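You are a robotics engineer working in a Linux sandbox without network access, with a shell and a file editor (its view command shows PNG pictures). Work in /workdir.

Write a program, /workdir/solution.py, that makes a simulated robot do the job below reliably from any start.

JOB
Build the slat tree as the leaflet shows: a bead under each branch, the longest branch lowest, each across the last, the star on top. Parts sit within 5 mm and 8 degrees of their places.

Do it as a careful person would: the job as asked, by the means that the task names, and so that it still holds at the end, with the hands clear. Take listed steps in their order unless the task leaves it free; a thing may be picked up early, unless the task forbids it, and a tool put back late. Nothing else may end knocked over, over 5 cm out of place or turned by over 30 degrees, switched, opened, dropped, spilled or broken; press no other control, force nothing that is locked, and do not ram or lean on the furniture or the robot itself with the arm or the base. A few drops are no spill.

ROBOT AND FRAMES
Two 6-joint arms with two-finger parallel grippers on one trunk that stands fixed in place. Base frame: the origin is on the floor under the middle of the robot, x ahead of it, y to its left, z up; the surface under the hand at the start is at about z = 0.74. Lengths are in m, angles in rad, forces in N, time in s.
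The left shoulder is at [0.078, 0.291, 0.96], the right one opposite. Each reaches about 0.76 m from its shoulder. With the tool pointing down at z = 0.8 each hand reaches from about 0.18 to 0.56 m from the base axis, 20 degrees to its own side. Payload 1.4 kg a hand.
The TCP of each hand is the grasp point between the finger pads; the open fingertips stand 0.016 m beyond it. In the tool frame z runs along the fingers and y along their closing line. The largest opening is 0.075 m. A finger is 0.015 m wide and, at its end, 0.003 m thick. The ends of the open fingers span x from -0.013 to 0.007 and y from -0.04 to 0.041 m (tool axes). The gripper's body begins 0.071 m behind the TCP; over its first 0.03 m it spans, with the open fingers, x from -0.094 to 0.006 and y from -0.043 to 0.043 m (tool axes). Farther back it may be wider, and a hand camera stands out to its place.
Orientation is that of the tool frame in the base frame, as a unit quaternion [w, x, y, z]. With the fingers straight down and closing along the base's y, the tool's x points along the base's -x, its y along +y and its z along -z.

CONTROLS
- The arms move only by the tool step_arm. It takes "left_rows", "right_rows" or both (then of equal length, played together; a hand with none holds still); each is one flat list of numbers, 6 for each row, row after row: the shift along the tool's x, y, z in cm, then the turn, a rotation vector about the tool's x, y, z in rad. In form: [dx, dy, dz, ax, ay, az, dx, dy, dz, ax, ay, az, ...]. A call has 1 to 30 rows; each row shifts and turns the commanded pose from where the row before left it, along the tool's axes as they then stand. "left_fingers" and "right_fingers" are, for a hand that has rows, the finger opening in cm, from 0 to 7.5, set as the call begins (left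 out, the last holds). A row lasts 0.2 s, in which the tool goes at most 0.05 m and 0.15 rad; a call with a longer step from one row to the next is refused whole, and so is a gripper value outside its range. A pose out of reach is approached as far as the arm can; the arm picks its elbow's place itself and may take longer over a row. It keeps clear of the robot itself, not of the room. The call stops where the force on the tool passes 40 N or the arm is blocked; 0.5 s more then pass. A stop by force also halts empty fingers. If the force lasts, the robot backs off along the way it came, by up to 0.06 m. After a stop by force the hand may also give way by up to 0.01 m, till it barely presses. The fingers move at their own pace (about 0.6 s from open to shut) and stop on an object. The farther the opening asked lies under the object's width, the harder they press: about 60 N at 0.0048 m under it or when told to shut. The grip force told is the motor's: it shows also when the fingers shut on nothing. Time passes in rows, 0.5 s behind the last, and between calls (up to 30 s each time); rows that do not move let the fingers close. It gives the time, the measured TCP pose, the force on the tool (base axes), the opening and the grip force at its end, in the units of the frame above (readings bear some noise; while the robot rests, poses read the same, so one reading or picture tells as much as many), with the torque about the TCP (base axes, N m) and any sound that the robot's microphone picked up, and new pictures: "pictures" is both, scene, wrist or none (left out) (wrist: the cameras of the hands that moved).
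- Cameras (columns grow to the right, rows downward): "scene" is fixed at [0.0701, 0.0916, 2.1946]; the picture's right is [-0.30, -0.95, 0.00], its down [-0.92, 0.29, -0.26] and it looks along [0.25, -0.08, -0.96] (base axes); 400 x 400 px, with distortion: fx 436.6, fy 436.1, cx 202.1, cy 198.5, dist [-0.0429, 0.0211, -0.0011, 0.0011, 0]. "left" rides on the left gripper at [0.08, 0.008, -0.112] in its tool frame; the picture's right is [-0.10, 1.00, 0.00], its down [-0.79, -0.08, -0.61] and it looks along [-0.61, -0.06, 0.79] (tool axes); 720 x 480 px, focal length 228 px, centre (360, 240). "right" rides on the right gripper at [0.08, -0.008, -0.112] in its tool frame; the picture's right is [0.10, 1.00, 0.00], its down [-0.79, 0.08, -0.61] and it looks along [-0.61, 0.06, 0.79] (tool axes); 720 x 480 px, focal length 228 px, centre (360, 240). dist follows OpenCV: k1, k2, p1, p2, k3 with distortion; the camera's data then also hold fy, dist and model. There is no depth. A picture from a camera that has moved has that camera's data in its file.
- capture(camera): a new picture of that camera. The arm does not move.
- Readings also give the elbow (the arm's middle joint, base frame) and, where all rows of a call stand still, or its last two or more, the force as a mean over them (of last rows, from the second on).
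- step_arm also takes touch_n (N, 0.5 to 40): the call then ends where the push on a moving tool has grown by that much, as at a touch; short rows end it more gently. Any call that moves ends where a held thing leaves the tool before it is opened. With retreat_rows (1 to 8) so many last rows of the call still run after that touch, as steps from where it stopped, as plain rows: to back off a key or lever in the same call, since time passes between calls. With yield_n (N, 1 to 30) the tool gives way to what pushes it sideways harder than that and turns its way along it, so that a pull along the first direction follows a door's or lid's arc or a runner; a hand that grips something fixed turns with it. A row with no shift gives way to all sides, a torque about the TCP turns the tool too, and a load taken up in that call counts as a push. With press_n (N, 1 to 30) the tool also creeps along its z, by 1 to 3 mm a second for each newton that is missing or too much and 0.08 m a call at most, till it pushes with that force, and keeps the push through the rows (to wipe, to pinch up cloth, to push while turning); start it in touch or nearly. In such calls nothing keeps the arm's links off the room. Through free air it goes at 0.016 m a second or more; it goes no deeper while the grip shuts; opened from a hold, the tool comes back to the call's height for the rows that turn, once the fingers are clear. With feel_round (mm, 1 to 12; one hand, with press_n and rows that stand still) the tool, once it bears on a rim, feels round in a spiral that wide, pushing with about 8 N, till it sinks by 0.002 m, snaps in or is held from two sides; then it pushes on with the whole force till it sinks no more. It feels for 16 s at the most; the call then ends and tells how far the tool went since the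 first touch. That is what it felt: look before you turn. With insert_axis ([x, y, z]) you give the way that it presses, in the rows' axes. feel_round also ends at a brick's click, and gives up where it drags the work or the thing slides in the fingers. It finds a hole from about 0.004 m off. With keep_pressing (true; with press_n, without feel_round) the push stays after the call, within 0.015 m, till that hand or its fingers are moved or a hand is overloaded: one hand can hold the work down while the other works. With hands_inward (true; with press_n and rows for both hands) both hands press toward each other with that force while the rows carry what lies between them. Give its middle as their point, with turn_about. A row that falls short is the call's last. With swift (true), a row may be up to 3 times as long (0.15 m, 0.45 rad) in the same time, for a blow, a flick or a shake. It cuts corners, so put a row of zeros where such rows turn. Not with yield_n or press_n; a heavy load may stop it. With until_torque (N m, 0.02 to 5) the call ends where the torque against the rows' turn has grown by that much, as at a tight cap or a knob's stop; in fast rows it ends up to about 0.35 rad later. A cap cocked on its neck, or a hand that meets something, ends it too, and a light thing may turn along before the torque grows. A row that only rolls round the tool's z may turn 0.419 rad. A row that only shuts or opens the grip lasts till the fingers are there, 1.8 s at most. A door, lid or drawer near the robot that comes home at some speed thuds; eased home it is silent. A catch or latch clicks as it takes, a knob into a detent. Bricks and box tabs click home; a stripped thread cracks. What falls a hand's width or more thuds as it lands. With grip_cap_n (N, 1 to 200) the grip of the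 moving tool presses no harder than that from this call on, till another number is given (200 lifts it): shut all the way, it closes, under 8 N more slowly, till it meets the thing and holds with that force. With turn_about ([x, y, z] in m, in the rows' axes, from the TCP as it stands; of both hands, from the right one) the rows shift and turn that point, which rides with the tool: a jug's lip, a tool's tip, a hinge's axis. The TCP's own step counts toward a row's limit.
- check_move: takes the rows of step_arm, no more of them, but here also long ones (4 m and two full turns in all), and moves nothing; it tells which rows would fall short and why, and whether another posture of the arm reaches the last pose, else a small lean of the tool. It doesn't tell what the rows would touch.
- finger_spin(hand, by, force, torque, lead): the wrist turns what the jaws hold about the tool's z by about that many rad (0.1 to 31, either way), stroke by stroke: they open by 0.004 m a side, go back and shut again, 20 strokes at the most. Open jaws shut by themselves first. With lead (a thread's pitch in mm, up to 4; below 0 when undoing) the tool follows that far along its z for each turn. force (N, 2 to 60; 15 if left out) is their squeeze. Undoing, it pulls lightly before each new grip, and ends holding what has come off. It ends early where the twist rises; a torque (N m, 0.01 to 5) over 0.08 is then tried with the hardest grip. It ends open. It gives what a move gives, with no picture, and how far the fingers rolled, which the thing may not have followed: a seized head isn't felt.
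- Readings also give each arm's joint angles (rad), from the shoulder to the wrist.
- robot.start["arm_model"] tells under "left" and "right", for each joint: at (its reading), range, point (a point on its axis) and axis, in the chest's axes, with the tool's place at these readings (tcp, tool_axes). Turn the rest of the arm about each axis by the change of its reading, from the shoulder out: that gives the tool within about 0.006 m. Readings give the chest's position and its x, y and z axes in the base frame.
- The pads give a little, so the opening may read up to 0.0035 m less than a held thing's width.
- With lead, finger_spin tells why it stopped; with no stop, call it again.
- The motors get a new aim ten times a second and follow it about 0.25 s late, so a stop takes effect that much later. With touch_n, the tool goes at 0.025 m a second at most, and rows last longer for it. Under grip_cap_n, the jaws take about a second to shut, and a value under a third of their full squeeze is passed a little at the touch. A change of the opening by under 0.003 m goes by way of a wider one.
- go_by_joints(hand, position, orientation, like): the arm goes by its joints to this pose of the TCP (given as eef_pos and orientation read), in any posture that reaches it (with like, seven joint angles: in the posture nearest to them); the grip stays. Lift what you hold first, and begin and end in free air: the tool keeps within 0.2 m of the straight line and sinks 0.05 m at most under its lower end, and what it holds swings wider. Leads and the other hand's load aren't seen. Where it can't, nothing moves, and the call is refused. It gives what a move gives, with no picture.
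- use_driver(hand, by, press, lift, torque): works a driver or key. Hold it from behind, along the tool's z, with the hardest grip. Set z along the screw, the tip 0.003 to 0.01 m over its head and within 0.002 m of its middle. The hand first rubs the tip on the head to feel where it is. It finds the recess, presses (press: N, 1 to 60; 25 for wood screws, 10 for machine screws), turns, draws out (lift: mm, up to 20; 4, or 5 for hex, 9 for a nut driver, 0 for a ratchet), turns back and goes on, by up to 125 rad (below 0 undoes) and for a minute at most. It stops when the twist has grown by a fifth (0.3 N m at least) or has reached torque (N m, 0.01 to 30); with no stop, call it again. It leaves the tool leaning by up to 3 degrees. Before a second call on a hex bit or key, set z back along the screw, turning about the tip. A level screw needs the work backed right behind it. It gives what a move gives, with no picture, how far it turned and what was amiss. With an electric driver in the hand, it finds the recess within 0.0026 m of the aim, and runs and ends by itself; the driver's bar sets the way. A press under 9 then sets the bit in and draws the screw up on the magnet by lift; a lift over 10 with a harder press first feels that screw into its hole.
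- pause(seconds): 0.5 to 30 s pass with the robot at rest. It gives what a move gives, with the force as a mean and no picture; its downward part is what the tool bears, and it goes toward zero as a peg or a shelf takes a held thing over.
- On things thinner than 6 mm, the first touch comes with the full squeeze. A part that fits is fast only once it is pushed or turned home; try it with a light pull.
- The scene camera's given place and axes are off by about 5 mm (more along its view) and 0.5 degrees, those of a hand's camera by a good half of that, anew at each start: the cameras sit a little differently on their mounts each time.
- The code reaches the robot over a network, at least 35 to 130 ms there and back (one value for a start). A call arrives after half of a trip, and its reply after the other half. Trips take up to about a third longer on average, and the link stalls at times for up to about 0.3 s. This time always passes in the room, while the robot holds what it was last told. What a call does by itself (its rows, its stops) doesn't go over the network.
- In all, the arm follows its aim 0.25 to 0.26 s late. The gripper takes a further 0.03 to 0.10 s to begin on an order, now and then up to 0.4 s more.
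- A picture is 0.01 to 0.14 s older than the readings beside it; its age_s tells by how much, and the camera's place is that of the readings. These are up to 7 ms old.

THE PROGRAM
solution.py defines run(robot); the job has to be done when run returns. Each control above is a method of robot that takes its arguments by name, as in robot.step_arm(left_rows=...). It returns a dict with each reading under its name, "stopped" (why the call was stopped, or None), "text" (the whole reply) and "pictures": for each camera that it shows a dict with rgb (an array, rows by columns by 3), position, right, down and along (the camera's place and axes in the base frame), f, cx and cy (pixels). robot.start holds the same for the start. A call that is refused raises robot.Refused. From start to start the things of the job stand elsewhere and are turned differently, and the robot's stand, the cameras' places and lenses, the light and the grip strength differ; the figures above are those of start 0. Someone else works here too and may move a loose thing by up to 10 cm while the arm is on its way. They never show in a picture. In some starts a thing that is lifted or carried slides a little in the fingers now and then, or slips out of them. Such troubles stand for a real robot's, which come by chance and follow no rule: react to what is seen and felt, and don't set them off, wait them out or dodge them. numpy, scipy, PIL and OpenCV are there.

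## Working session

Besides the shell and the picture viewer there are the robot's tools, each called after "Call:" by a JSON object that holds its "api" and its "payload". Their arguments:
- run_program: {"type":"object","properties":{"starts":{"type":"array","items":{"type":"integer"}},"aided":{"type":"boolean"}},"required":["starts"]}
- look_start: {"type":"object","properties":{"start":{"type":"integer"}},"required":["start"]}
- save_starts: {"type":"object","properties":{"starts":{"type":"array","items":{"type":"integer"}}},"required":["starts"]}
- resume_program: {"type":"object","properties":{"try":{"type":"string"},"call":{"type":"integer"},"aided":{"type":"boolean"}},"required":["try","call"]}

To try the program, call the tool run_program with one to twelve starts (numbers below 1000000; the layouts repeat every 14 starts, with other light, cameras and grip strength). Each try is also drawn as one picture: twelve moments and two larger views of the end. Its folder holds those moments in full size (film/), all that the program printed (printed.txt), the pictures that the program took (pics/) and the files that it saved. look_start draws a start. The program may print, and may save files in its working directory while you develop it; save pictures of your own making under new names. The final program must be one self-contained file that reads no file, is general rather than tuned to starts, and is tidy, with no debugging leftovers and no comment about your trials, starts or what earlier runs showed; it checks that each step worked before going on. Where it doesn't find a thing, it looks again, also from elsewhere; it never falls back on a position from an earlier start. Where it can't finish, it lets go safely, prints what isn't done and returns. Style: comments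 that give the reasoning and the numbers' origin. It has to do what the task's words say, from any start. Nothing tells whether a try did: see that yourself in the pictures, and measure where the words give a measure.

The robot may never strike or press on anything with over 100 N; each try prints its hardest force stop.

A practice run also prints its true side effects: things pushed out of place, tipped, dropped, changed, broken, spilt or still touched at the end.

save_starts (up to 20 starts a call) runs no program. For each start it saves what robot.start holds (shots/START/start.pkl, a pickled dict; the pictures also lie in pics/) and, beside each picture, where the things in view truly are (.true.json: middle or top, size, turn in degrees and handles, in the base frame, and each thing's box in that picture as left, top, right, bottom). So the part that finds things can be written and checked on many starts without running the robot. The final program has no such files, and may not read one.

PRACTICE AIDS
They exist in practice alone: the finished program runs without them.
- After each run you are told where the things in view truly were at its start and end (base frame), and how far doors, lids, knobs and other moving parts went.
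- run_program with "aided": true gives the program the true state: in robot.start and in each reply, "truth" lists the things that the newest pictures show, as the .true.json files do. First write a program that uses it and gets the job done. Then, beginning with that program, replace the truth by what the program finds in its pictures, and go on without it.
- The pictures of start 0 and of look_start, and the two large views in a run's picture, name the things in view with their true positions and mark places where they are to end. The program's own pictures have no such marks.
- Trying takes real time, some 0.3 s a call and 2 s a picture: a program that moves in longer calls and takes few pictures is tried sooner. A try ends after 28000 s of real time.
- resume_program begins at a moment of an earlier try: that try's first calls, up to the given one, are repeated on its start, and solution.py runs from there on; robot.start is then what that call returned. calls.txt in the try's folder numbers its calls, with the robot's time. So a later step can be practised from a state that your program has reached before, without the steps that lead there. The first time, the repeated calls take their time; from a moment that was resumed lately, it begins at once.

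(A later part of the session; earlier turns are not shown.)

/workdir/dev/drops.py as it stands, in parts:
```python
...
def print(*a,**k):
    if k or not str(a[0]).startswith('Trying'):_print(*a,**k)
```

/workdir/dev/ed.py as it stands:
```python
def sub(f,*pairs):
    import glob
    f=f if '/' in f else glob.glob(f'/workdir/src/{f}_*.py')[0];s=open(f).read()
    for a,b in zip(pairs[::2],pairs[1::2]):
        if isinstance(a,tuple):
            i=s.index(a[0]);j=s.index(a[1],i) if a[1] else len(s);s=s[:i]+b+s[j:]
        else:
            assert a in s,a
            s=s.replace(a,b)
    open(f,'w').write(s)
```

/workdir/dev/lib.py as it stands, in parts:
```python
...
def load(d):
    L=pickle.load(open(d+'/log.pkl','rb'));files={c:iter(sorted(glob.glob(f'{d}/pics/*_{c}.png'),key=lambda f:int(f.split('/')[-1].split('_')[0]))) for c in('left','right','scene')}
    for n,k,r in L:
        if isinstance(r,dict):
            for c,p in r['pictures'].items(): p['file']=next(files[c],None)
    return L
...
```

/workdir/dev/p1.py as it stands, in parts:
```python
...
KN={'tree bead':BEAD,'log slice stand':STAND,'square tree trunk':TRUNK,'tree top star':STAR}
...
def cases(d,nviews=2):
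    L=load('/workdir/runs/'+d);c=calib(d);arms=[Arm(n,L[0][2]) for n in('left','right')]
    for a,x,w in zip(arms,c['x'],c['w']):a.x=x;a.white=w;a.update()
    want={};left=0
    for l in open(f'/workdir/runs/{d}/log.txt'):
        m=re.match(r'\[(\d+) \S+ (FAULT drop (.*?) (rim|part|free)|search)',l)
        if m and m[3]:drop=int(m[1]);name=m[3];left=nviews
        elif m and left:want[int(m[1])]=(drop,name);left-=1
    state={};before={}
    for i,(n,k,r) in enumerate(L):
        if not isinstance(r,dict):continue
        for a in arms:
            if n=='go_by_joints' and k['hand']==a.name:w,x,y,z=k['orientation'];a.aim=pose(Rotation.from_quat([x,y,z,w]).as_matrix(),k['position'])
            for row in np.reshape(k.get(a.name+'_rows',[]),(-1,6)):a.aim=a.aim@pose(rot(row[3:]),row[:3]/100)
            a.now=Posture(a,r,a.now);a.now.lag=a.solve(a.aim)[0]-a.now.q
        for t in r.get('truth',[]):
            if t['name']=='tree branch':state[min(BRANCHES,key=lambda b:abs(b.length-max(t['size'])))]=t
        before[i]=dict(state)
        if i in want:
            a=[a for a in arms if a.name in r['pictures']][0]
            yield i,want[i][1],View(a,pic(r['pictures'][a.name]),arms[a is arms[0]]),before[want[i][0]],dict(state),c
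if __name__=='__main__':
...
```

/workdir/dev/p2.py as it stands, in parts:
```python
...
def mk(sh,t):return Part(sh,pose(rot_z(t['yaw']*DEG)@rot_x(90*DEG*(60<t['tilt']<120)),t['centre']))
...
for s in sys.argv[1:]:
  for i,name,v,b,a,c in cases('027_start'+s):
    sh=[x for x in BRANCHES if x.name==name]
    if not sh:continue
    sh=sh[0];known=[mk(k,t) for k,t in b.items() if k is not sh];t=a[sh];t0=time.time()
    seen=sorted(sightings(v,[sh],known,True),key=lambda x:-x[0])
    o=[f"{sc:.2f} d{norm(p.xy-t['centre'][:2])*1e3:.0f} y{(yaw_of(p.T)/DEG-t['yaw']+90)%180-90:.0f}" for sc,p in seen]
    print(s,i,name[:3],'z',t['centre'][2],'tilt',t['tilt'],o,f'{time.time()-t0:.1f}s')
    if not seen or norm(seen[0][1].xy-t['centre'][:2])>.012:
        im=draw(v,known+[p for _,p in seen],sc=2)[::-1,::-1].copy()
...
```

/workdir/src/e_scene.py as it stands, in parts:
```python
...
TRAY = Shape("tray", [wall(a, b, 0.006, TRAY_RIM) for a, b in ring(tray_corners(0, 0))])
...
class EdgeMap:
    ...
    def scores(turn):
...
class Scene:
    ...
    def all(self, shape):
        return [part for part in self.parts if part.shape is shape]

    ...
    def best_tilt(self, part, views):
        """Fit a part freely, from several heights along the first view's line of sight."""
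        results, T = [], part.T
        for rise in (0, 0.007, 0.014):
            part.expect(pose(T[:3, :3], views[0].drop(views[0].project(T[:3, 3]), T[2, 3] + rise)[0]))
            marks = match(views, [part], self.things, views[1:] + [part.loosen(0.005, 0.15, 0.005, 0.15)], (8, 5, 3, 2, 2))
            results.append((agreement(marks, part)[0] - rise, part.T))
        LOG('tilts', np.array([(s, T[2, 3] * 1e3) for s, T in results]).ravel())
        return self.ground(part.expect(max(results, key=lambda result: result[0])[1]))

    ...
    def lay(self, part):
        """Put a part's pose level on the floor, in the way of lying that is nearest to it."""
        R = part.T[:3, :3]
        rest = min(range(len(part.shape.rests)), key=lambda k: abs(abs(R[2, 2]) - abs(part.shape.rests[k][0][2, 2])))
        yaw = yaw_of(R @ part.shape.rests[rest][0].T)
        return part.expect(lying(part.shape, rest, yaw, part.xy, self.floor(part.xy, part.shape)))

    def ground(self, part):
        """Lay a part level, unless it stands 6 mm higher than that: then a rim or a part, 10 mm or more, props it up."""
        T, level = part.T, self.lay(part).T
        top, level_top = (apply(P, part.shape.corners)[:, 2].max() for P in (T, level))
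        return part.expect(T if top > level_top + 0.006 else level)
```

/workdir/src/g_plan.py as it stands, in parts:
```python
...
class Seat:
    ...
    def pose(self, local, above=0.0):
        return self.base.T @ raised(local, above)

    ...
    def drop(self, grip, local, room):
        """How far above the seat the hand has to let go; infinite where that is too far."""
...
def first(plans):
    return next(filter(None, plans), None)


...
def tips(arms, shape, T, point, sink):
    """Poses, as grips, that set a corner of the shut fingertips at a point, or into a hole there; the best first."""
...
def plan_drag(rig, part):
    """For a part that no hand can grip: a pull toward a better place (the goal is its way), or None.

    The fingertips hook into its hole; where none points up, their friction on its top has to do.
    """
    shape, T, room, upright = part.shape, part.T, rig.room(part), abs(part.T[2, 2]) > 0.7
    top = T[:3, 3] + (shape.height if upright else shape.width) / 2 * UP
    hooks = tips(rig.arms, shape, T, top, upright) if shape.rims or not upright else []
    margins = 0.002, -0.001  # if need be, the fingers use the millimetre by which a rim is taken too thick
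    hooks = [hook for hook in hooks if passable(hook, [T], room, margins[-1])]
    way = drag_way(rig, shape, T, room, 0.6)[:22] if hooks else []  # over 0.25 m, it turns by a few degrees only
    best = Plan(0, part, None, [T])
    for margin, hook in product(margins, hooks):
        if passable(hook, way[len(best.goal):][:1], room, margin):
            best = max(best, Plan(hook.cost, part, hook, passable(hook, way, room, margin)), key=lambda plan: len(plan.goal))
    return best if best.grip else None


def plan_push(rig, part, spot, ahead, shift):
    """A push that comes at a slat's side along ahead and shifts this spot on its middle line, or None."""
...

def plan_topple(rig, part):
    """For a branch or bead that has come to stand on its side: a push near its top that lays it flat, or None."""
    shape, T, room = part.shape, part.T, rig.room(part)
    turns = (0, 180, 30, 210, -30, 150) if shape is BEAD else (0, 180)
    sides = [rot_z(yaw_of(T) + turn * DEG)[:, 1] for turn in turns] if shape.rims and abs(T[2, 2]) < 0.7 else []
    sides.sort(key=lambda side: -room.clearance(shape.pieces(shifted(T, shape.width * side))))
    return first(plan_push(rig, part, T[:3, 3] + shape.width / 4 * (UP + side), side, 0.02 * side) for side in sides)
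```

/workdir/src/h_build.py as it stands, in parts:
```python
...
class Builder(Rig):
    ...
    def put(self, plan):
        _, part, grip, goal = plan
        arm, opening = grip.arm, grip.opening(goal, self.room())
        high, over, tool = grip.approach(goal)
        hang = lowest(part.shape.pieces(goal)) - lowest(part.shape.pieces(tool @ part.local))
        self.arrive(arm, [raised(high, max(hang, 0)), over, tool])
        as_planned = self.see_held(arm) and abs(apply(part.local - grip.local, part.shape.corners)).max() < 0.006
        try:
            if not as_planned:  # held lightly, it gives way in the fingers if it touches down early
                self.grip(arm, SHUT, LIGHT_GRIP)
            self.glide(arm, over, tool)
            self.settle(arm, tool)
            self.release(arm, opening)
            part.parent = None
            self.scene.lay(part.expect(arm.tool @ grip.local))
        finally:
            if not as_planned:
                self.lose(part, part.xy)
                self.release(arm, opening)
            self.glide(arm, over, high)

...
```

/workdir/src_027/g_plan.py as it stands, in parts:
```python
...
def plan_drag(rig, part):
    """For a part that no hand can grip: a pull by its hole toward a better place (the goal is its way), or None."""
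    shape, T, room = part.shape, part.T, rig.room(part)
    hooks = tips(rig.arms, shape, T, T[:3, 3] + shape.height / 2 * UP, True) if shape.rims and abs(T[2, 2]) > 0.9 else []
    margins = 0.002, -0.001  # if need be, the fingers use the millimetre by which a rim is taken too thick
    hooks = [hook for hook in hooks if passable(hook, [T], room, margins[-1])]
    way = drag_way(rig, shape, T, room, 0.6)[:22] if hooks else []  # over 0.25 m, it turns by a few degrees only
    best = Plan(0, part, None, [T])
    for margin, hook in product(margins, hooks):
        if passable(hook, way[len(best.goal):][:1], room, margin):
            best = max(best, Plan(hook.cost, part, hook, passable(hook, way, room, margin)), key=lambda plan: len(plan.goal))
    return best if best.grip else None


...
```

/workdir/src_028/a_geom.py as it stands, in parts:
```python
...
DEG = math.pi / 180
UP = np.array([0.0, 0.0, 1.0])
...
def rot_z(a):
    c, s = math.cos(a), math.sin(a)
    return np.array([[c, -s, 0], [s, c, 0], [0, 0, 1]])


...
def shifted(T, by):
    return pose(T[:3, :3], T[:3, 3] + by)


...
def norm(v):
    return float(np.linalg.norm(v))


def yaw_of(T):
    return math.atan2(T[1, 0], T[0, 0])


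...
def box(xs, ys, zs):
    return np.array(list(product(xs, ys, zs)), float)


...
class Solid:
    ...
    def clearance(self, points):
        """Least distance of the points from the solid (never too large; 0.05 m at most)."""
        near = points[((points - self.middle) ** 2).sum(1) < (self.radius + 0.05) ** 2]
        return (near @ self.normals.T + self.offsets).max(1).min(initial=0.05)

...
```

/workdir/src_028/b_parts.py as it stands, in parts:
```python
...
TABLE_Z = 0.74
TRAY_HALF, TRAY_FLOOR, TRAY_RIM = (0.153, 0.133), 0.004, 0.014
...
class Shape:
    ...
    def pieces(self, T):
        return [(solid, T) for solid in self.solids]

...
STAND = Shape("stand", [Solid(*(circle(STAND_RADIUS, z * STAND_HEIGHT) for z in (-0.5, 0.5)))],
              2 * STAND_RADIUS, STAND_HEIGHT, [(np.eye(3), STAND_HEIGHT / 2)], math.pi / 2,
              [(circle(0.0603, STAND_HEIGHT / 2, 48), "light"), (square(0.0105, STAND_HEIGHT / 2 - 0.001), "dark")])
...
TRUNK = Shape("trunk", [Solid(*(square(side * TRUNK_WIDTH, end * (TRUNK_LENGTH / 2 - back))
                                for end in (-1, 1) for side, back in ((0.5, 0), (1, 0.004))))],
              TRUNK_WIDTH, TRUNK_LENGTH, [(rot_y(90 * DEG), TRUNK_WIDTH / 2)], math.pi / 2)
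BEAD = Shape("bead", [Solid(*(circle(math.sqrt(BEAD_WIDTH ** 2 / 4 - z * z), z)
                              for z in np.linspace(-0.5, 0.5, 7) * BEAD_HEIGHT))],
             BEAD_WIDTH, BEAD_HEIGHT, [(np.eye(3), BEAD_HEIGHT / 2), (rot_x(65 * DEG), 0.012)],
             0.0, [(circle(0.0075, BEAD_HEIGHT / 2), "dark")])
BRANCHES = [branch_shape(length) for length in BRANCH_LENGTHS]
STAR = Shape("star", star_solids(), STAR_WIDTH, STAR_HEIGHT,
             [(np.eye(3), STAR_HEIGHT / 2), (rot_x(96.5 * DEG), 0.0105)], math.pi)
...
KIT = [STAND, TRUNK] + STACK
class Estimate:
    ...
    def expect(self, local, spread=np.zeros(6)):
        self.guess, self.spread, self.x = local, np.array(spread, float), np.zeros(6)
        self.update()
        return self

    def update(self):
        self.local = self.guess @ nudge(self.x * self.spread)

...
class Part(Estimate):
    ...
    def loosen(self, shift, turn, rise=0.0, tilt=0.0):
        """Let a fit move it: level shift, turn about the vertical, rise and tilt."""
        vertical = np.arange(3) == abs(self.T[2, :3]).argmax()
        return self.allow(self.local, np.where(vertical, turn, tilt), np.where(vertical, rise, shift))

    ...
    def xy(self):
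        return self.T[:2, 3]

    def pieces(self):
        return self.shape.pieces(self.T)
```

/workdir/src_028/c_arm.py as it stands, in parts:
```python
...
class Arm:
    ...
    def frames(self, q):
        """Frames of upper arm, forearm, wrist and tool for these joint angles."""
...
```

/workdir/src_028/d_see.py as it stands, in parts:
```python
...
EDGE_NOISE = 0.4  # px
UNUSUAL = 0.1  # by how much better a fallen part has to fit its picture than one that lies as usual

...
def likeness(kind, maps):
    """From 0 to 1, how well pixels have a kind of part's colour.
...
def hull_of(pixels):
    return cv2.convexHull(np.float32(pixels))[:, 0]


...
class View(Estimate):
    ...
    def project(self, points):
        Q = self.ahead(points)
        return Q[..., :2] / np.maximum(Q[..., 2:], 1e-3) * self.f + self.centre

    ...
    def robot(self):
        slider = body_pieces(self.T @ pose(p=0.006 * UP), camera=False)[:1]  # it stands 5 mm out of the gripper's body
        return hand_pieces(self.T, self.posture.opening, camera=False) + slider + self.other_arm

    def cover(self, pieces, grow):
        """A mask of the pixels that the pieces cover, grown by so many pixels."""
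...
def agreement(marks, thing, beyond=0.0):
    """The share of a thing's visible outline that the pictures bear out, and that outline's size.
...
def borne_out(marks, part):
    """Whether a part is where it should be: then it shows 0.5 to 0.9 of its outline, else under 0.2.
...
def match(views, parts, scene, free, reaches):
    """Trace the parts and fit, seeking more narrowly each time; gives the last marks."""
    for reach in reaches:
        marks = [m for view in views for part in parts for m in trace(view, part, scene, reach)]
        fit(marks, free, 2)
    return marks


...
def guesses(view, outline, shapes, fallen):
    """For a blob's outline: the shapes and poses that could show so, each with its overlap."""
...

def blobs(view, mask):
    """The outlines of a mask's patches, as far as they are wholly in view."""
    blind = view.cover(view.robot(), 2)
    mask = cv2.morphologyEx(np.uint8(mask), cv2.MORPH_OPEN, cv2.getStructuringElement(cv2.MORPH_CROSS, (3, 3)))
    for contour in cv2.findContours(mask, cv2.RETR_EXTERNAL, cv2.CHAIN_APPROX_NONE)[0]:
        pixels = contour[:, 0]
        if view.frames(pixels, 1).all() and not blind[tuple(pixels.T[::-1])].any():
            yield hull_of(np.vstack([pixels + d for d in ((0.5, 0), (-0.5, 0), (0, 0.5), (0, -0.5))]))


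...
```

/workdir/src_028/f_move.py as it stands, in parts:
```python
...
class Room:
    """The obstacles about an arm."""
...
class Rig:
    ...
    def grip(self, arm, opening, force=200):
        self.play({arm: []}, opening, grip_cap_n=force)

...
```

```bash
cd /workdir; cat > dev/e15.py <<'EOF'
from ed import sub
sub('d',('def blobs(view, mask):',None),'''def swept_guesses(view, outline, shapes, coloured, unknown):
    """As guesses, for a blob that is only a bit of a slat: the line through it with most colour, above all unknown one."""
    spot, yaws, step = view.drop(outline, TABLE_Z + TRAY_RIM), np.arange(180) * DEG, 0.002
    spot = np.r_[cv2.minAreaRect(np.float32(spot[:, :2]))[0], TABLE_Z + TRAY_RIM]
    for shape in shapes if norm(spot - view.eye) < 0.5 else ():
        count = round(np.ptp(shape.corners, axis=0).max() / step)
        line = box(np.arange(-count, count) * step, np.array([-0.3, 0, 0.3]) * shape.width, [0])
        pixels = np.float32([view.project(spot + line @ rot_z(yaw).T) for yaw in yaws])
        sums = (cv2.remap(np.float32(mask), pixels, None, cv2.INTER_LINEAR).cumsum(1)[:, ::3] for mask in (coloured, unknown))
        share, new = ((total[:, count:] - total[:, :-count]) / (3 * count) for total in sums)
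        turn, start = np.unravel_index((share + new).argmax(), share.shape)
        middle = spot + (start - count / 2) * step * rot_z(yaws[turn])[:, 0]
        yield share[turn, start], 0, Part(shape, pose(rot_z(yaws[turn]) @ shape.rests[0][0], middle))


def blobs(view, mask):
    """The outlines of a mask's patches that are wholly in view."""
    blind = view.cover(view.robot(), 2)
    mask = cv2.morphologyEx(np.uint8(mask), cv2.MORPH_OPEN, cv2.getStructuringElement(cv2.MORPH_CROSS, (3, 3)))
    for contour in cv2.findContours(mask, cv2.RETR_EXTERNAL, cv2.CHAIN_APPROX_NONE)[0]:
        pixels = contour[:, 0]
        if cv2.contourArea(pixels) >= 25 and view.frames(pixels, 1).all() and not blind[tuple(pixels.T[::-1])].any():
            yield hull_of(np.vstack([pixels + d for d in ((0.5, 0), (-0.5, 0), (0, 0.5), (0, -0.5))]))


def sightings(view, shapes, known=(), fallen=False):
    """Parts of these shapes that lie in plain view, other than the known ones, with their scores."""
    seen = []
    for kind in sorted({shape.kind for shape in shapes}):
        sought = [shape for shape in dict.fromkeys(shapes) if shape.kind == kind]
        alike = [piece for p in known if (p.shape.kind == "branch") == (kind == "branch") for piece in p.pieces()]
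        coloured = (likeness(kind, view.maps) > 0.5) & (view.maps[..., 0] > 12)
        unknown = coloured & ~view.cover(alike, 2)
        for outline, swept in product(blobs(view, unknown), {False, fallen and kind in ("branch", "trunk")}):
            options = swept_guesses(view, outline, sought, coloured, unknown) if swept else guesses(view, outline, sought, fallen)
            scored = []
            for overlap, rest, part in sorted(options, key=lambda option: UNUSUAL * option[1] - option[0])[:4]:
                if overlap > 0.55:
                    marks = match([view], [part], known, [part.loosen(0.005, 0.15, 0.004, 0.05)], (4, 3, 2))
                    scored.append((agreement(marks, part)[0] - UNUSUAL * rest, part))
            seen += sorted((s for s in scored if s[0] > 0.55), key=lambda s: -s[0])[:1]
    return seen


''')
sub('e','for rise in (0, 0.007, 0.014):','for rise in (0, -0.007, 0.007, 0.014):',
 'results.append((agreement(marks, part)[0] - rise, part.T))','results.append((agreement(marks, part)[0] + borne_out(marks, part), part.T))',
 'stands 6 mm higher','stands 8 mm higher','level_top + 0.006','level_top + 0.008')
sub('h','self.scene.lay(part.expect(arm.tool @ grip.local))','self.scene.ground(part.expect(arm.tool @ grip.local))')
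sub('g',('''    """For a part that no hand can grip: a pull''',"    margins = 0.002"),'''    """For a part that no hand can grip: a pull by its hole toward a better place (the goal is its way), or None."""
    shape, T, room = part.shape, part.T, rig.room(part)
    hooks = tips(rig.arms, shape, T, T[:3, 3] + shape.height / 2 * UP, True) if shape.rims and abs(T[2, 2]) > 0.7 else []
''',('def plan_topple',None),'''def plan_shove(rig, part):
    """For a part on its side: a push near its top toward free room, which also lays a branch or bead flat; or None."""
    shape, T, room = part.shape, part.T, rig.room(part)
    turns = {BEAD: (0, 180, 30, 210, -30, 150), STAR: range(0, 360, 30), TRUNK: ()}.get(shape, (0, 180))
    size = shape.height if shape is STAR else shape.width
    sides = [rot_z(yaw_of(T) + turn * DEG)[:, 1] for turn in turns if abs(T[2, 2]) < 0.7]
    sides.sort(key=lambda side: -room.clearance(shape.pieces(shifted(T, 0.025 * side))))
    spots = (T[:3, 3] + shape.width / 4 * UP + (0.75 * shape.width - size / 2) * side for side in sides)
    return first(plan_push(rig, part, spot, side, 0.75 * size * side) for spot, side in zip(spots, sides))


''')
sub('h','plan_topple','plan_shove')
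EOF
cd dev; python3 e15.py; python3 - <<'EOF'
from ed import sub
sub('/workdir/dev/p1.py',"""            if t['name']=='tree branch':state[min(BRANCHES,key=lambda b:abs(b.length-max(t['size'])))]=t
""","""            if t['name']=='tree branch':state[min(BRANCHES,key=lambda b:abs(b.length-max(t['size'])))]=t
            elif t['name'] in KN and t['name']!='tree bead':state[KN[t['name']]]=t
        beads=[t for t in r.get('truth',[]) if t['name']=='tree bead']
        if len(beads)>=6 or i in want:state.update({k:t for k,t in zip(range(7),beads+beads+beads+beads)})
""")
sub('/workdir/dev/p2.py',"cases('027_start'+s)","cases(s.replace('/','_start'))","BRANCHES if x.name","BRANCHES+[TRUNK] if x.name","known=[mk(k,t) for k,t in b.items() if k is not sh]","known=[mk(BEAD if isinstance(k,int) else k,a[k] if isinstance(k,int) else t) for k,t in b.items() if k is not sh]",
"if not seen or","if not seen and t['centre'][2]>.5 or seen and","    print(s,i,name[:3],'z',t['centre'][2],'tilt',t['tilt'],o,f'{time.time()-t0:.1f}s')","    if sh is TRUNK or not seen or seen[0][0]<.82:print(s,i,name[:3],'z',t['centre'][2],'tilt',t['tilt'],o,f'{time.time()-t0:.1f}s')")
EOF
python3 p1.py >/dev/null; python3 p2.py 028/2 028/4 028/7 >/tmp/a & python3 p2.py 028/10 028/13 >/dev/null; wait; python3 p2.py 027/{0,1,3,5,9} 028/{2,4,7,10,13}
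```

```text
027/0 46 tru z 0.758 tilt 94 [] 0.0sTraceback (most recent call last):
  File "/workdir/dev/p2.py", line 14, in <module>
    for h in holes(v,(likeness('branch',v.maps)>.5)&(v.maps[...,0]>12)):cv2.circle(im,tuple(np.int32((h+.5)*2)),2,(0,255,255),-1)
             ^^^^^
NameError: name 'holes' is not defined
Traceback (most recent call last):
  File "/workdir/dev/p2.py", line 14, in <module>
    for h in holes(v,(likeness('branch',v.maps)>.5)&(v.maps[...,0]>12)):cv2.circle(im,tuple(np.int32((h+.5)*2)),2,(0,255,255),-1)
             ^^^^^
NameError: name 'holes' is not defined
Traceback (most recent call last):
  File "/workdir/dev/p2.py", line 14, in <module>
    for h in holes(v,(likeness('branch',v.maps)>.5)&(v.maps[...,0]>12)):cv2.circle(im,tuple(np.int32((h+.5)*2)),2,(0,255,255),-1)
             ^^^^^
NameError: name 'holes' is not defined
```

View /workdir/v1.png

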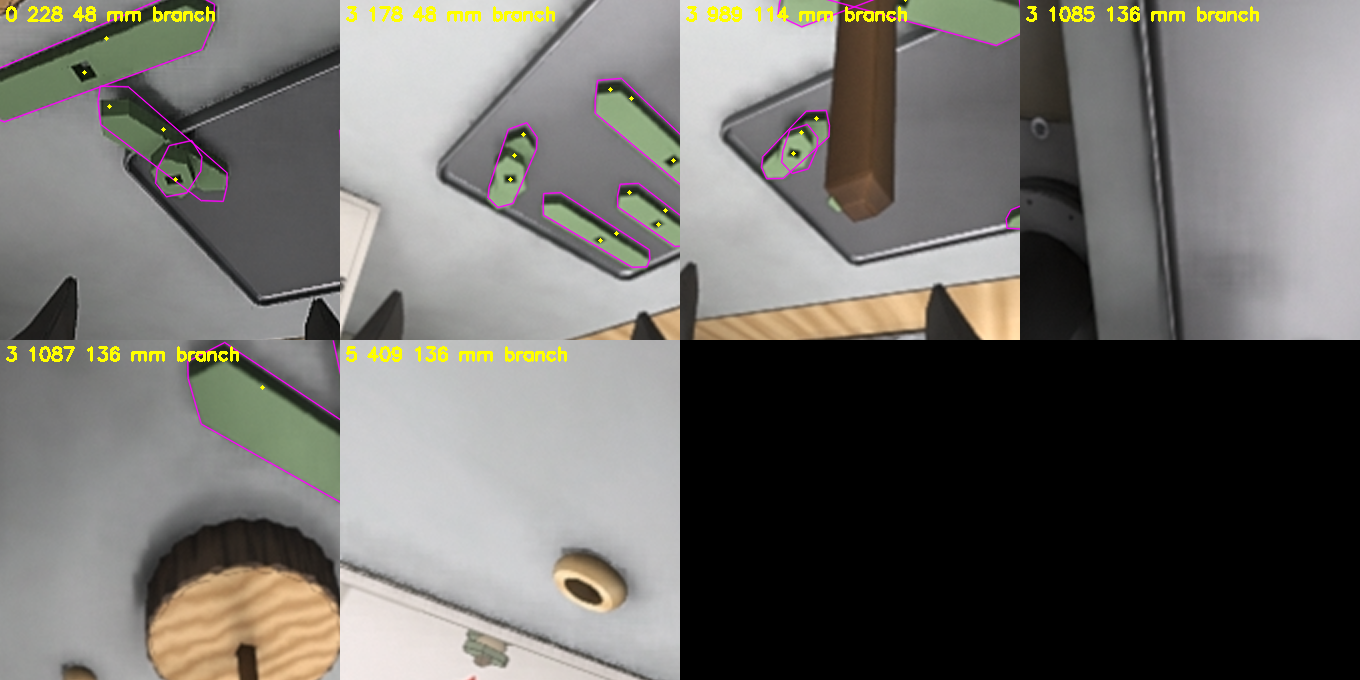

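```bash
cd /workdir/dev; sed -i '/for h in holes/d' p2.py; python3 p2.py 027/{0,1,3,5,9} 028/{2,4,7,10,13}
```

```text
027/0 46 tru z 0.758 tilt 94 [] 0.0s
027/0 49 tru z 0.758 tilt 94 ['0.94 d4 y-89', '0.90 d9 y-88'] 0.0s
027/0 141 70  z 0.753 tilt 44 ['0.71 d2 y2'] 0.0s
027/0 150 70  z 0.753 tilt 44 ['0.69 d3 y-4', '0.60 d1 y-3'] 0.0s
027/0 224 48  z 0.77 tilt 10 ['0.77 d23 y-88'] 0.0s
027/0 228 48  z 0.77 tilt 10 ['0.74 d28 y-84'] 0.0s
027/0 549 92  z 0.757 tilt 9 [] 0.0s
027/1 46 tru z 0.755 tilt 87 ['0.87 d8 y-37', '0.86 d6 y-37'] 0.0s
027/1 70 tru z 0.755 tilt 87 ['0.96 d1 y-35', '0.93 d4 y-35'] 0.1s
027/1 342 158 z 0.769 tilt 21 ['0.59 d25 y1', '0.57 d19 y1'] 0.0s
027/1 494 136 z 0.758 tilt 12 ['0.80 d2 y2', '0.79 d7 y1'] 0.0s
027/3 45 tru z 0.758 tilt 94 ['0.94 d4 y45', '0.94 d6 y45'] 0.0s
027/3 65 tru z 0.749 tilt 90 [] 0.0s
027/3 173 48  z 0.762 tilt 0 [] 0.0s
027/3 178 48  z 0.762 tilt 0 [] 0.0s
027/3 565 158 z 0.762 tilt 0 [] 0.0s
027/3 569 158 z 0.762 tilt 0 ['0.72 d8 y0'] 0.0s
027/3 985 114 z 0.75 tilt 180 [] 0.0s
027/3 989 114 z 0.75 tilt 180 [] 0.0s
027/3 1015 114 z 0.755 tilt 166 [] 0.0s
027/3 1085 136 z 0.006 tilt 180 [] 0.0s
027/3 1087 136 z 0.006 tilt 180 [] 0.0s
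027/5 46 tru z 0.755 tilt 87 ['0.92 d5 y-89', '0.92 d6 y-90'] 0.0s
027/5 70 tru z 0.755 tilt 87 [] 0.0s
027/5 409 136 z 0.758 tilt 12 ['0.71 d888 y-87', '0.69 d728 y69', '0.57 d715 y73'] 0.0s
027/5 429 114 z 0.774 tilt 0 ['0.80 d14 y0', '0.76 d15 y0'] 0.0s
027/9 47 tru z 0.745 tilt 90 [] 0.0s
027/9 50 tru z 0.745 tilt 90 ['1.00 d1 y-90', '0.98 d3 y90'] 0.1s
027/9 311 114 z 0.756 tilt 34 ['0.77 d8 y1', '0.74 d7 y1'] 0.0s
028/2 52 tru z 0.749 tilt 90 [] 0.0s
028/2 54 tru z 0.749 tilt 90 [] 0.0s
028/4 70 tru z 0.745 tilt 90 ['0.83 d7 y90', '0.77 d20 y-90'] 0.0s
028/4 76 tru z 0.745 tilt 90 ['0.80 d6 y-90', '0.80 d6 y90', '0.68 d35 y90'] 0.0s
028/4 156 tru z 0.745 tilt 90 ['0.95 d1 y-90', '0.91 d4 y-90'] 0.0s
028/4 434 180 z 0.762 tilt 3 ['0.74 d2 y0'] 0.0s
028/4 470 114 z 0.762 tilt 2 ['0.79 d3 y0', '0.79 d2 y0'] 0.0s
028/7 45 tru z 0.749 tilt 90 ['0.98 d1 y-90', '0.98 d2 y-90'] 0.0s
028/7 55 tru z 0.749 tilt 90 [] 0.0s
028/7 84 tru z 0.745 tilt 90 [] 0.0s
028/7 87 tru z 0.745 tilt 90 ['0.93 d2 y26', '0.90 d3 y26'] 0.0s
028/7 353 180 z 0.762 tilt 0 ['0.75 d1 y0', '0.74 d2 y0', '0.74 d3 y0'] 0.0s
028/10 45 tru z 0.757 tilt 94 ['0.93 d2 y12', '0.92 d4 y11'] 0.0s
028/10 66 tru z 0.753 tilt 86 [] 0.0s
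028/10 69 tru z 0.753 tilt 86 ['0.93 d6 y60', '0.92 d2 y60'] 0.0s
028/10 289 180 z 0.746 tilt 0 ['0.72 d1 y-1', '0.68 d0 y-1'] 0.0s
028/10 309 180 z 0.746 tilt 0 ['0.71 d202 y88', '0.65 d1 y-1', '0.62 d1 y-1', '0.61 d183 y88'] 0.0s
028/13 47 tru z 0.752 tilt 87 ['0.89 d1 y-90', '0.82 d4 y-89'] 0.0s
028/13 66 tru z 0.759 tilt 90 ['0.88 d0 y-90', '0.84 d3 y90'] 0.0s
028/13 90 tru z 0.749 tilt 90 ['1.00 d2 y-89', '0.99 d0 y-90'] 0.0s
028/13 453 180 z 0.75 tilt 180 [] 0.0s
028/13 520 136 z 0.762 tilt 3 ['0.63 d2 y-1'] 0.0s
```

View /workdir/v1.png

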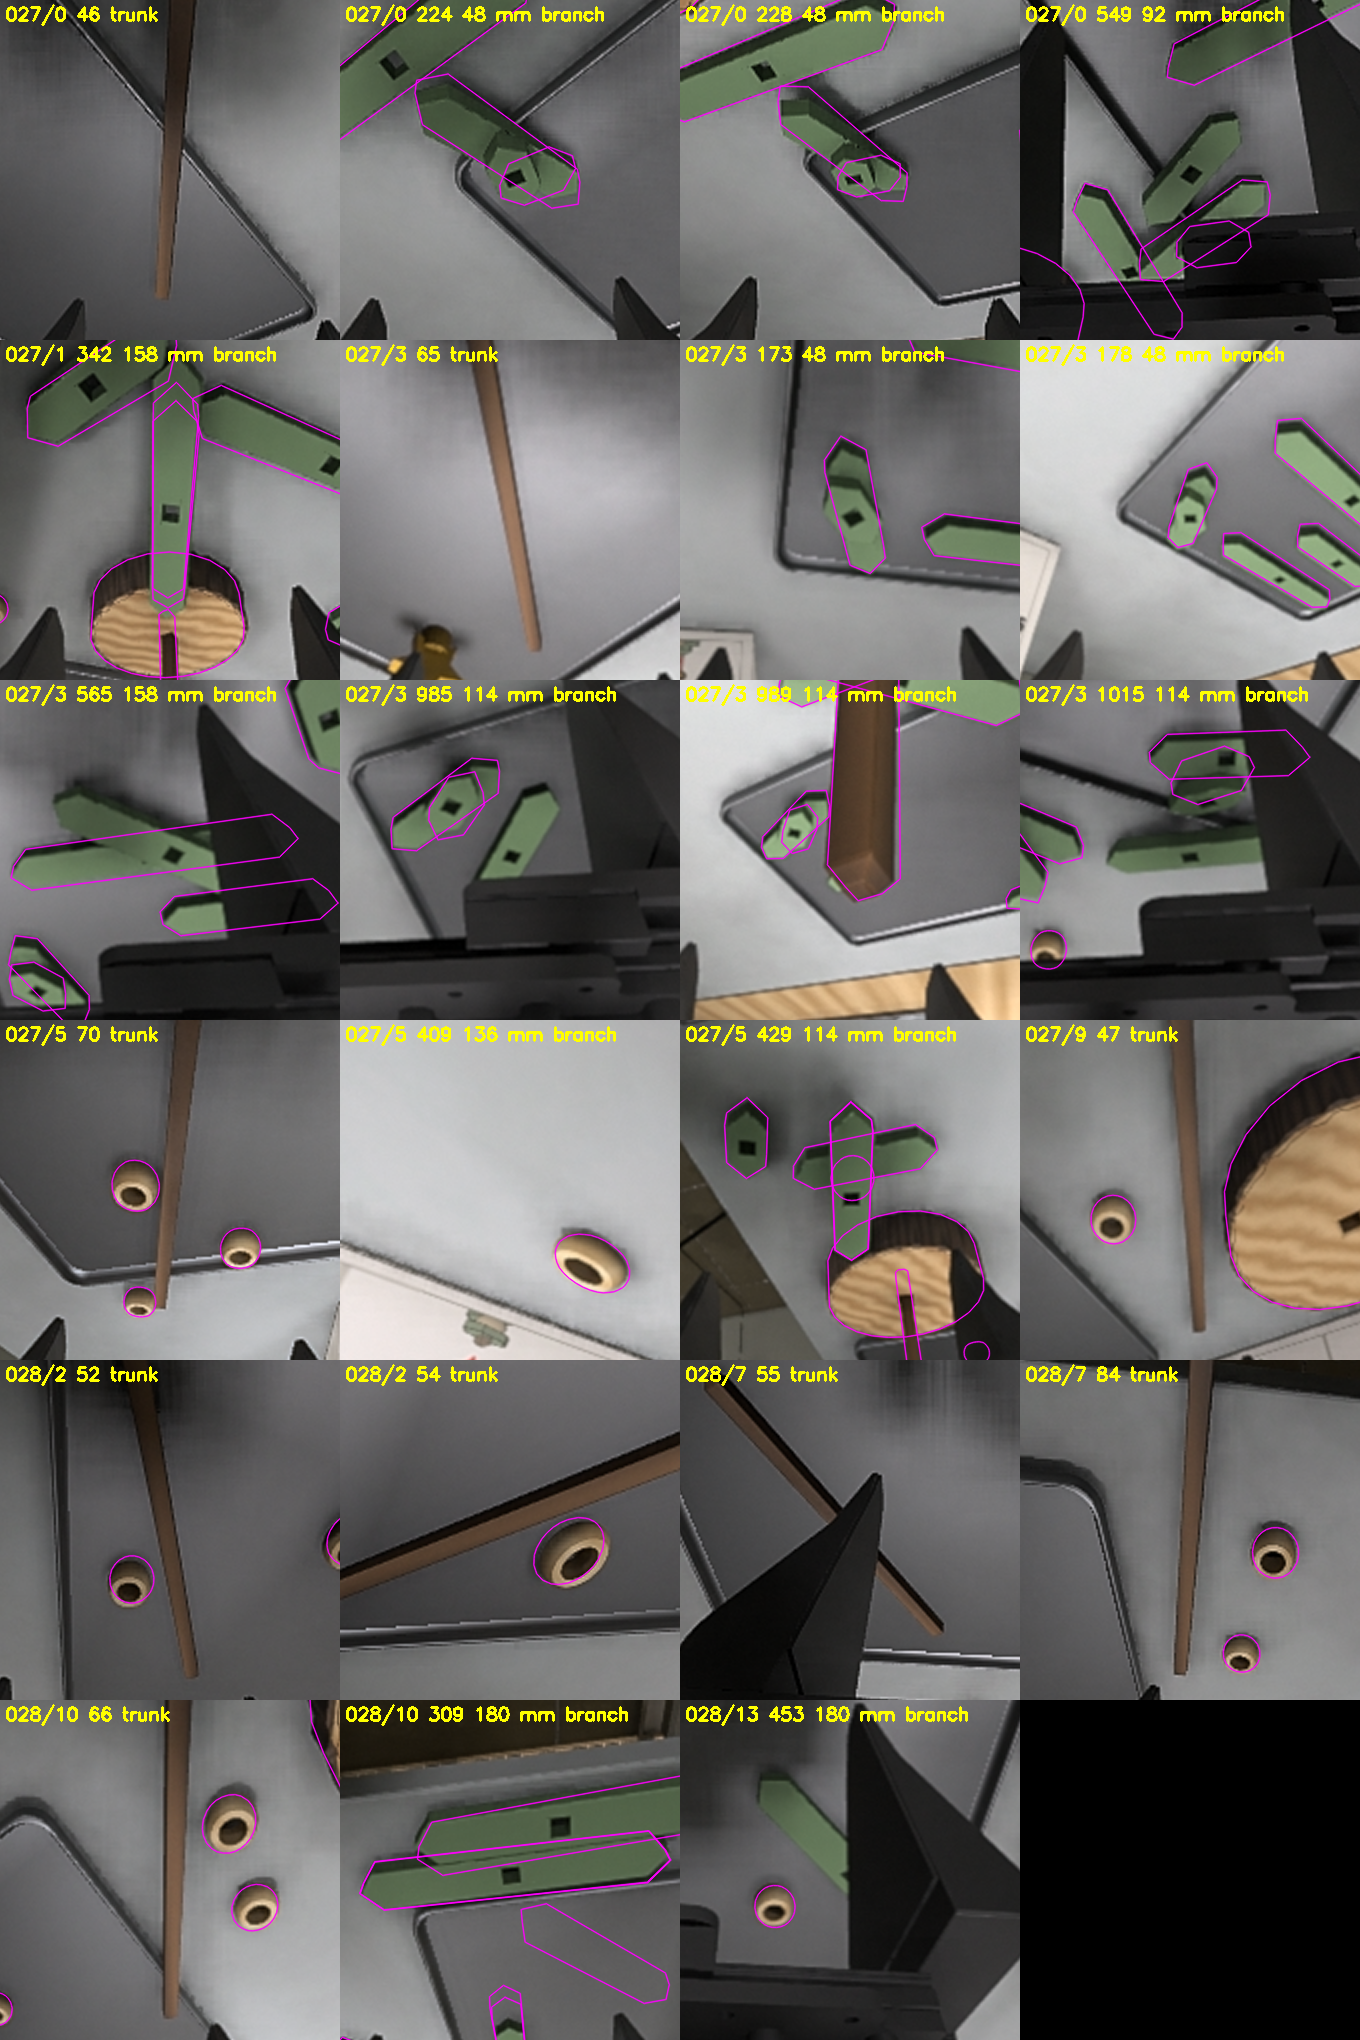

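```bash
cd /workdir; cat > dev/e16.py <<'EOF'
from ed import sub
sub('d',('def swept_guesses',None),'''def swept_guesses(view, outline, shapes, possible, unknown):
    """As guesses, for a blob that is only a bit of a slat: the line through it with the most possible and unknown pixels."""
    level, yaws, step = TABLE_Z + TRAY_RIM, np.arange(180) * DEG, 0.002
    spot = np.r_[cv2.minAreaRect(np.float32(view.drop(outline, level)[:, :2]))[0], level]
    for shape in shapes if norm(spot - view.eye) < 0.5 else ():
        count = round(np.ptp(shape.corners, axis=0).max() / step)
        line = box(np.arange(-count, count) * step, np.array([-0.3, 0, 0.3]) * shape.width, [0])
        pixels = np.float32([view.project(spot + line @ rot_z(yaw).T) for yaw in yaws])
        sums = cv2.remap(np.float32(np.dstack([possible, unknown])), pixels, None, cv2.INTER_LINEAR,
                         borderValue=(UNSEEN, 0)).cumsum(1)[:, ::3]
        shares = (sums[:, count:] - sums[:, :-count]) / (3 * count)
        turn, start = np.unravel_index(shares.sum(2).argmax(), shares.shape[:2])
        middle = spot + (start - count / 2) * step * rot_z(yaws[turn])[:, 0]
        if shares[turn, start, 1] > 0.2:
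            yield shares[turn, start, 0], 0, Part(shape, pose(rot_z(yaws[turn]) @ shape.rests[0][0], middle))


def blobs(view, mask, blind):
    """The outlines of a mask's patches, and whether each is wholly in view."""
    mask = cv2.morphologyEx(np.uint8(mask), cv2.MORPH_OPEN, cv2.getStructuringElement(cv2.MORPH_CROSS, (3, 3)))
    for contour in cv2.findContours(mask, cv2.RETR_EXTERNAL, cv2.CHAIN_APPROX_NONE)[0]:
        pixels = contour[:, 0]
        if cv2.contourArea(pixels) >= 25:
            whole = view.frames(pixels, 1).all() and not blind[tuple(pixels.T[::-1])].any()
            yield hull_of(np.vstack([pixels + d for d in ((0.5, 0), (-0.5, 0), (0, 0.5), (0, -0.5))])), whole


def suspects(view, shapes, known, fallen):
    """For each patch of these shapes' colours that no known part explains, its guesses."""
    blind = view.cover(view.robot(), 2)
    for kind in sorted({shape.kind for shape in shapes}):
        sought = [shape for shape in dict.fromkeys(shapes) if shape.kind == kind]
        alike = [piece for p in known if (p.shape.kind == "branch") == (kind == "branch") for piece in p.pieces()]
        coloured = (likeness(kind, view.maps) > 0.5) & (view.maps[..., 0] > 12)
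        unknown = coloured & ~view.cover(alike, 2)
        for outline, whole in blobs(view, unknown, blind):
            if whole:
                yield guesses(view, outline, sought, fallen)
            if fallen and kind in ("branch", "trunk"):
                yield swept_guesses(view, outline, sought, np.where(blind, UNSEEN, coloured), unknown & ~blind)


def sightings(view, shapes, known=(), fallen=False):
    """Parts of these shapes that a view shows, other than the known ones, with their scores."""
    seen = []
    for options in suspects(view, shapes, known, fallen):
        scored = []
        for overlap, rest, part in sorted(options, key=lambda option: UNUSUAL * option[1] - option[0])[:4]:
            if overlap > 0.55:
                marks = match([view], [part], known, [part.loosen(0.005, 0.15, 0.004, 0.05)], (4, 3, 2))
                scored.append((agreement(marks, part)[0] - UNUSUAL * rest, part))
        seen += sorted((s for s in scored if s[0] > 0.55), key=lambda s: -s[0])[:1]
    return seen


''',"UNUSUAL = 0.1 ","UNSEEN = 0.5  # how likely a pixel behind the hand or beyond the picture has a sought colour\nUNUSUAL = 0.1 ")
sub('e','for rise in (0, -0.007, 0.007, 0.014):','for rise in (0, -0.007, 0.007, 0.014, 0.021):')
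EOF
cd dev; python3 e16.py; python3 p2.py 027/{0,1,3,5,9} 028/{2,4,7,10,13} | grep -E "\[\]|\['0... d[0-9]{2}|d[0-9]{3}"
```

```text
027/0 224 48  z 0.77 tilt 10 [] 0.0s
027/0 228 48  z 0.77 tilt 10 ['0.74 d28 y-84'] 0.0s
027/1 342 158 z 0.769 tilt 21 ['0.59 d25 y1', '0.57 d19 y1'] 0.0s
027/3 173 48  z 0.762 tilt 0 [] 0.0s
027/3 178 48  z 0.762 tilt 0 [] 0.0s
027/3 989 114 z 0.75 tilt 180 [] 0.0s
027/3 1085 136 z 0.006 tilt 180 [] 0.0s
027/3 1087 136 z 0.006 tilt 180 [] 0.0s
027/5 409 136 z 0.758 tilt 12 ['0.69 d728 y69', '0.57 d715 y73'] 0.0s
027/5 429 114 z 0.774 tilt 0 ['0.80 d14 y0', '0.76 d15 y0'] 0.0s
028/10 309 180 z 0.746 tilt 0 ['0.71 d202 y88', '0.65 d1 y-1', '0.62 d1 y-1', '0.61 d183 y88'] 0.0s
```

```bash
cd /workdir/dev; cat par.sh; cat v3.py | head -30; bash par.sh v3.py 2>&1 | cut -c1-200; cat > g1.py <<'EOF'
from lib import *
for s in range(14):
    c=pickle.load(open(f'cal{s}.pkl','rb'));P=[Part(KIT[k],T) for k,T in c['parts']];TR=[Part(TRAY,T) for T in c['trays']];B=c['boards'][0]
    cl=sorted(round(1e3*Room([q for q in P if q is not p]).clearance(p.pieces(),.05,-1)) for p in P)[:5]
    ct=sorted(round(1e3*Room(TR).clearance(p.pieces(),.05,-1)) for p in P)[:5]
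    st=[p for p in P if p.shape is STAND][0];sr=[p for p in P if p.shape is STAR][0]
    print(s,'board',B[:2,3],round(yaw_of(B)/DEG),'trays',[(T[:2,3],round(yaw_of(T)/DEG)) for T in c['trays']],'stand',st.xy,'star',sr.xy,cl,ct,'x',min(p.xy[0] for p in P).round(2),max(p.xy[0] for p in P).round(2))
EOF
python3 g1.py
```

```text
cd /workdir/dev; (python3 $1 0 1 2 3 4 5 6 > o1.txt 2>&1 & python3 $1 7 8 9 10 11 12 13 > o2.txt 2>&1; wait); cat o1.txt o2.txt | grep -v '^ *[~^]*$' | cut -c1-420
from lib import *
LOG=lambda *a:0
KN={'tree bead':'bead','tree branch':'branch','log slice stand':'stand','square tree trunk':'trunk','tree top star':'star'}
for s in map(int,sys.argv[1:]):
    G=survey_views(s);arms,tr=next(G);V=list(G);t=time.time();S=Scene();S.chart(V,arms);t=time.time()-t
    A=[];B=[];dy=[]
    for p in S.parts:
        c=[q for q in tr if KN.get(q['name'])==p.shape.kind and (p.shape.kind!='branch' or abs(q['size'][0]-p.shape.length)<.005)]
        if not c: print('  no truth',p.shape.name,p.T[:3,3],yaw_of(p.T)/DEG);continue
        q=min(c,key=lambda q:norm(q['centre']-p.T[:3,3]));A.append(p.T[:3,3]);B.append(q['centre'])
        if p.shape.kind in('branch','stand','star'):dy.append((p.shape.kind[:4],round(wrap(yaw_of(p.T)-q['yaw']*DEG,p.shape.period)/DEG,1)))
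    A=np.array(A);B=np.array(B);a=A-A.mean(0);b=B-B.mean(0);z=((b[:,0]+1j*b[:,1])*(a[:,0]-1j*a[:,1])).sum()/(a[:,:2]**2).sum()
    e=a@rot_z(np.angle(z)).T-b
    M=[m for v in V for p in S.parts for m in trace(v,p,S.parts,2)]
    X=np.array([v.x*v.spread for v in V])
    print(s,f'{t:.0f}s n',len(S.parts),'shift',(A-B).mean(0)*1e3,'chest',S.fixtures[-1].T[0,3].round(3),len(S.fixtures),'rot %.2f scale %.4f'%(np.angle(z)/DEG,abs(z)),'max',abs(e).max(0)*1e3,'agree %.2f'%min(agreement(M,p)[0] for p in S.parts),'twist',X[:,:3].std(0)/DEG,X[:,3:].std(0)*1e3,[d for d in dy if d[0]!='bran' or abs(d[1])>1.5],'xmax',[round(float(abs(a.x).max()),1) for a in arms])
    pickle.dump(dict(x=[a.x for a in arms],parts=[(KIT.index(p.shape),p.T) for p in S.parts],trays=S.trays,chest=S.fixtures[-1].T,area=S.area,boards=[f.T for f in S.fixtures if f.shape is BOARD],vx=[v.x for v in V]),open(f'cal{s}.pkl','wb'))
Traceback (most recent call last):
  File "/workdir/dev/v3.py", line 11, in <module>
    if p.shape.kind in('branch','stand','star'):dy.append((p.shape.kind[:4],round(wrap(yaw_of(p.T)-q['yaw']*DEG,p.shape.period)/DEG,1)))
NameError: name 'wrap' is not defined
Traceback (most recent call last):
  File "/workdir/dev/v3.py", line 11, in <module>
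    if p.shape.kind in('branch','stand','star'):dy.append((p.shape.kind[:4],round(wrap(yaw_of(p.T)-q['yaw']*DEG,p.shape.period)/DEG,1)))
NameError: name 'wrap' is not defined
0 board [ 0.659 -0.005] -8 trays [(array([ 0.44 , -0.351]), 3), (array([0.376, 0.33 ]), 4)] stand [0.518 0.029] star [ 0.493 -0.109] [30, 30, 32, 32, 33] [1, 9, 29, 30, 31] x 0.25 0.67
1 board [ 0.671 -0.002] -3 trays [(array([0.444, 0.385]), 0), (array([ 0.463, -0.236]), 0)] stand [0.4   0.018] star [ 0.605 -0.023] [28, 28, 31, 31, 35] [2, 9, 19, 23, 29] x 0.26 0.71
2 board [ 0.56  -0.071] -4 trays [(array([ 0.346, -0.396]), 1), (array([0.343, 0.236]), 1)] stand [ 0.433 -0.082] star [ 0.61  -0.355] [23, 23, 26, 26, 32] [-1, 11, 11, 15, 17] x 0.18 0.61
3 board [ 0.707 -0.029] 8 trays [(array([ 0.501, -0.41 ]), 4), (array([0.431, 0.303]), 5)] stand [0.396 0.017] star [ 0.589 -0.381] [23, 23, 32, 32, 35] [2, 7, 10, 10, 30] x 0.26 0.76
4 board [ 0.644 -0.113] 0 trays [(array([ 0.407, -0.402]), -1), (array([0.394, 0.236]), 0)] stand [ 0.44  -0.012] star [ 0.538 -0.453] [32, 32, 32, 34, 50] [7, 8, 9, 15, 19] x 0.23 0.65
5 board [0.74  0.037] -5 trays [(array([0.488, 0.353]), -3), (array([ 0.493, -0.244]), 0)] stand [0.409 0.   ] star [ 0.496 -0.425] [24, 24, 38, 38, 43] [2, 3, 7, 24, 24] x 0.34 0.75
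6 board [0.62  0.067] 0 trays [(array([0.39 , 0.351]), 4), (array([ 0.384, -0.311]), -2)] stand [ 0.483 -0.013] star [ 0.658 -0.278] [24, 24, 29, 33, 34] [-2, 9, 12, 22, 26] x 0.25 0.69
7 board [ 0.689 -0.041] 17 trays [(array([ 0.446, -0.345]), 0), (array([0.438, 0.306]), -2)] stand [0.355 0.064] star [ 0.714 -0.333] [21, 21, 24, 25, 28] [1, 6, 6, 9, 9] x 0.27 0.75
8 board [0.74  0.049] -4 trays [(array([0.495, 0.384]), 0), (array([ 0.495, -0.245]), 0)] stand [ 0.461 -0.004] star [ 0.577 -0.269] [28, 28, 38, 38, 40] [2, 4, 8, 13, 16] x 0.31 0.74
9 board [0.596 0.064] -2 trays [(array([0.394, 0.334]), 0), (array([ 0.414, -0.294]), 0)] stand [0.487 0.   ] star [ 0.23  -0.245] [19, 19, 26, 29, 29] [4, 9, 16, 19, 24] x 0.21 0.71
10 board [0.791 0.019] 6 trays [(array([0.558, 0.4  ]), 2), (array([ 0.544, -0.295]), 0)] stand [0.44  0.027] star [ 0.73  -0.277] [16, 16, 20, 20, 29] [4, 7, 10, 10, 14] x 0.37 0.73
11 board [ 0.665 -0.167] 9 trays [(array([0.395, 0.186]), 0), (array([ 0.394, -0.444]), 0)] stand [ 0.386 -0.181] star [ 0.585 -0.345] [29, 29, 39, 39, 39] [6, 7, 9, 10, 11] x 0.21 0.62
12 board [ 0.743 -0.017] -8 trays [(array([0.495, 0.284]), 0), (array([ 0.527, -0.409]), 7)] stand [0.548 0.033] star [ 0.546 -0.569] [17, 17, 27, 27, 39] [2, 3, 5, 9, 14] x 0.38 0.67
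13 board [0.698 0.076] -2 trays [(array([ 0.444, -0.246]), 0), (array([0.439, 0.401]), 0)] stand [0.463 0.013] star [ 0.733 -0.217] [25, 25, 29, 29, 46] [1, 8, 8, 10, 15] x 0.28 0.74
```

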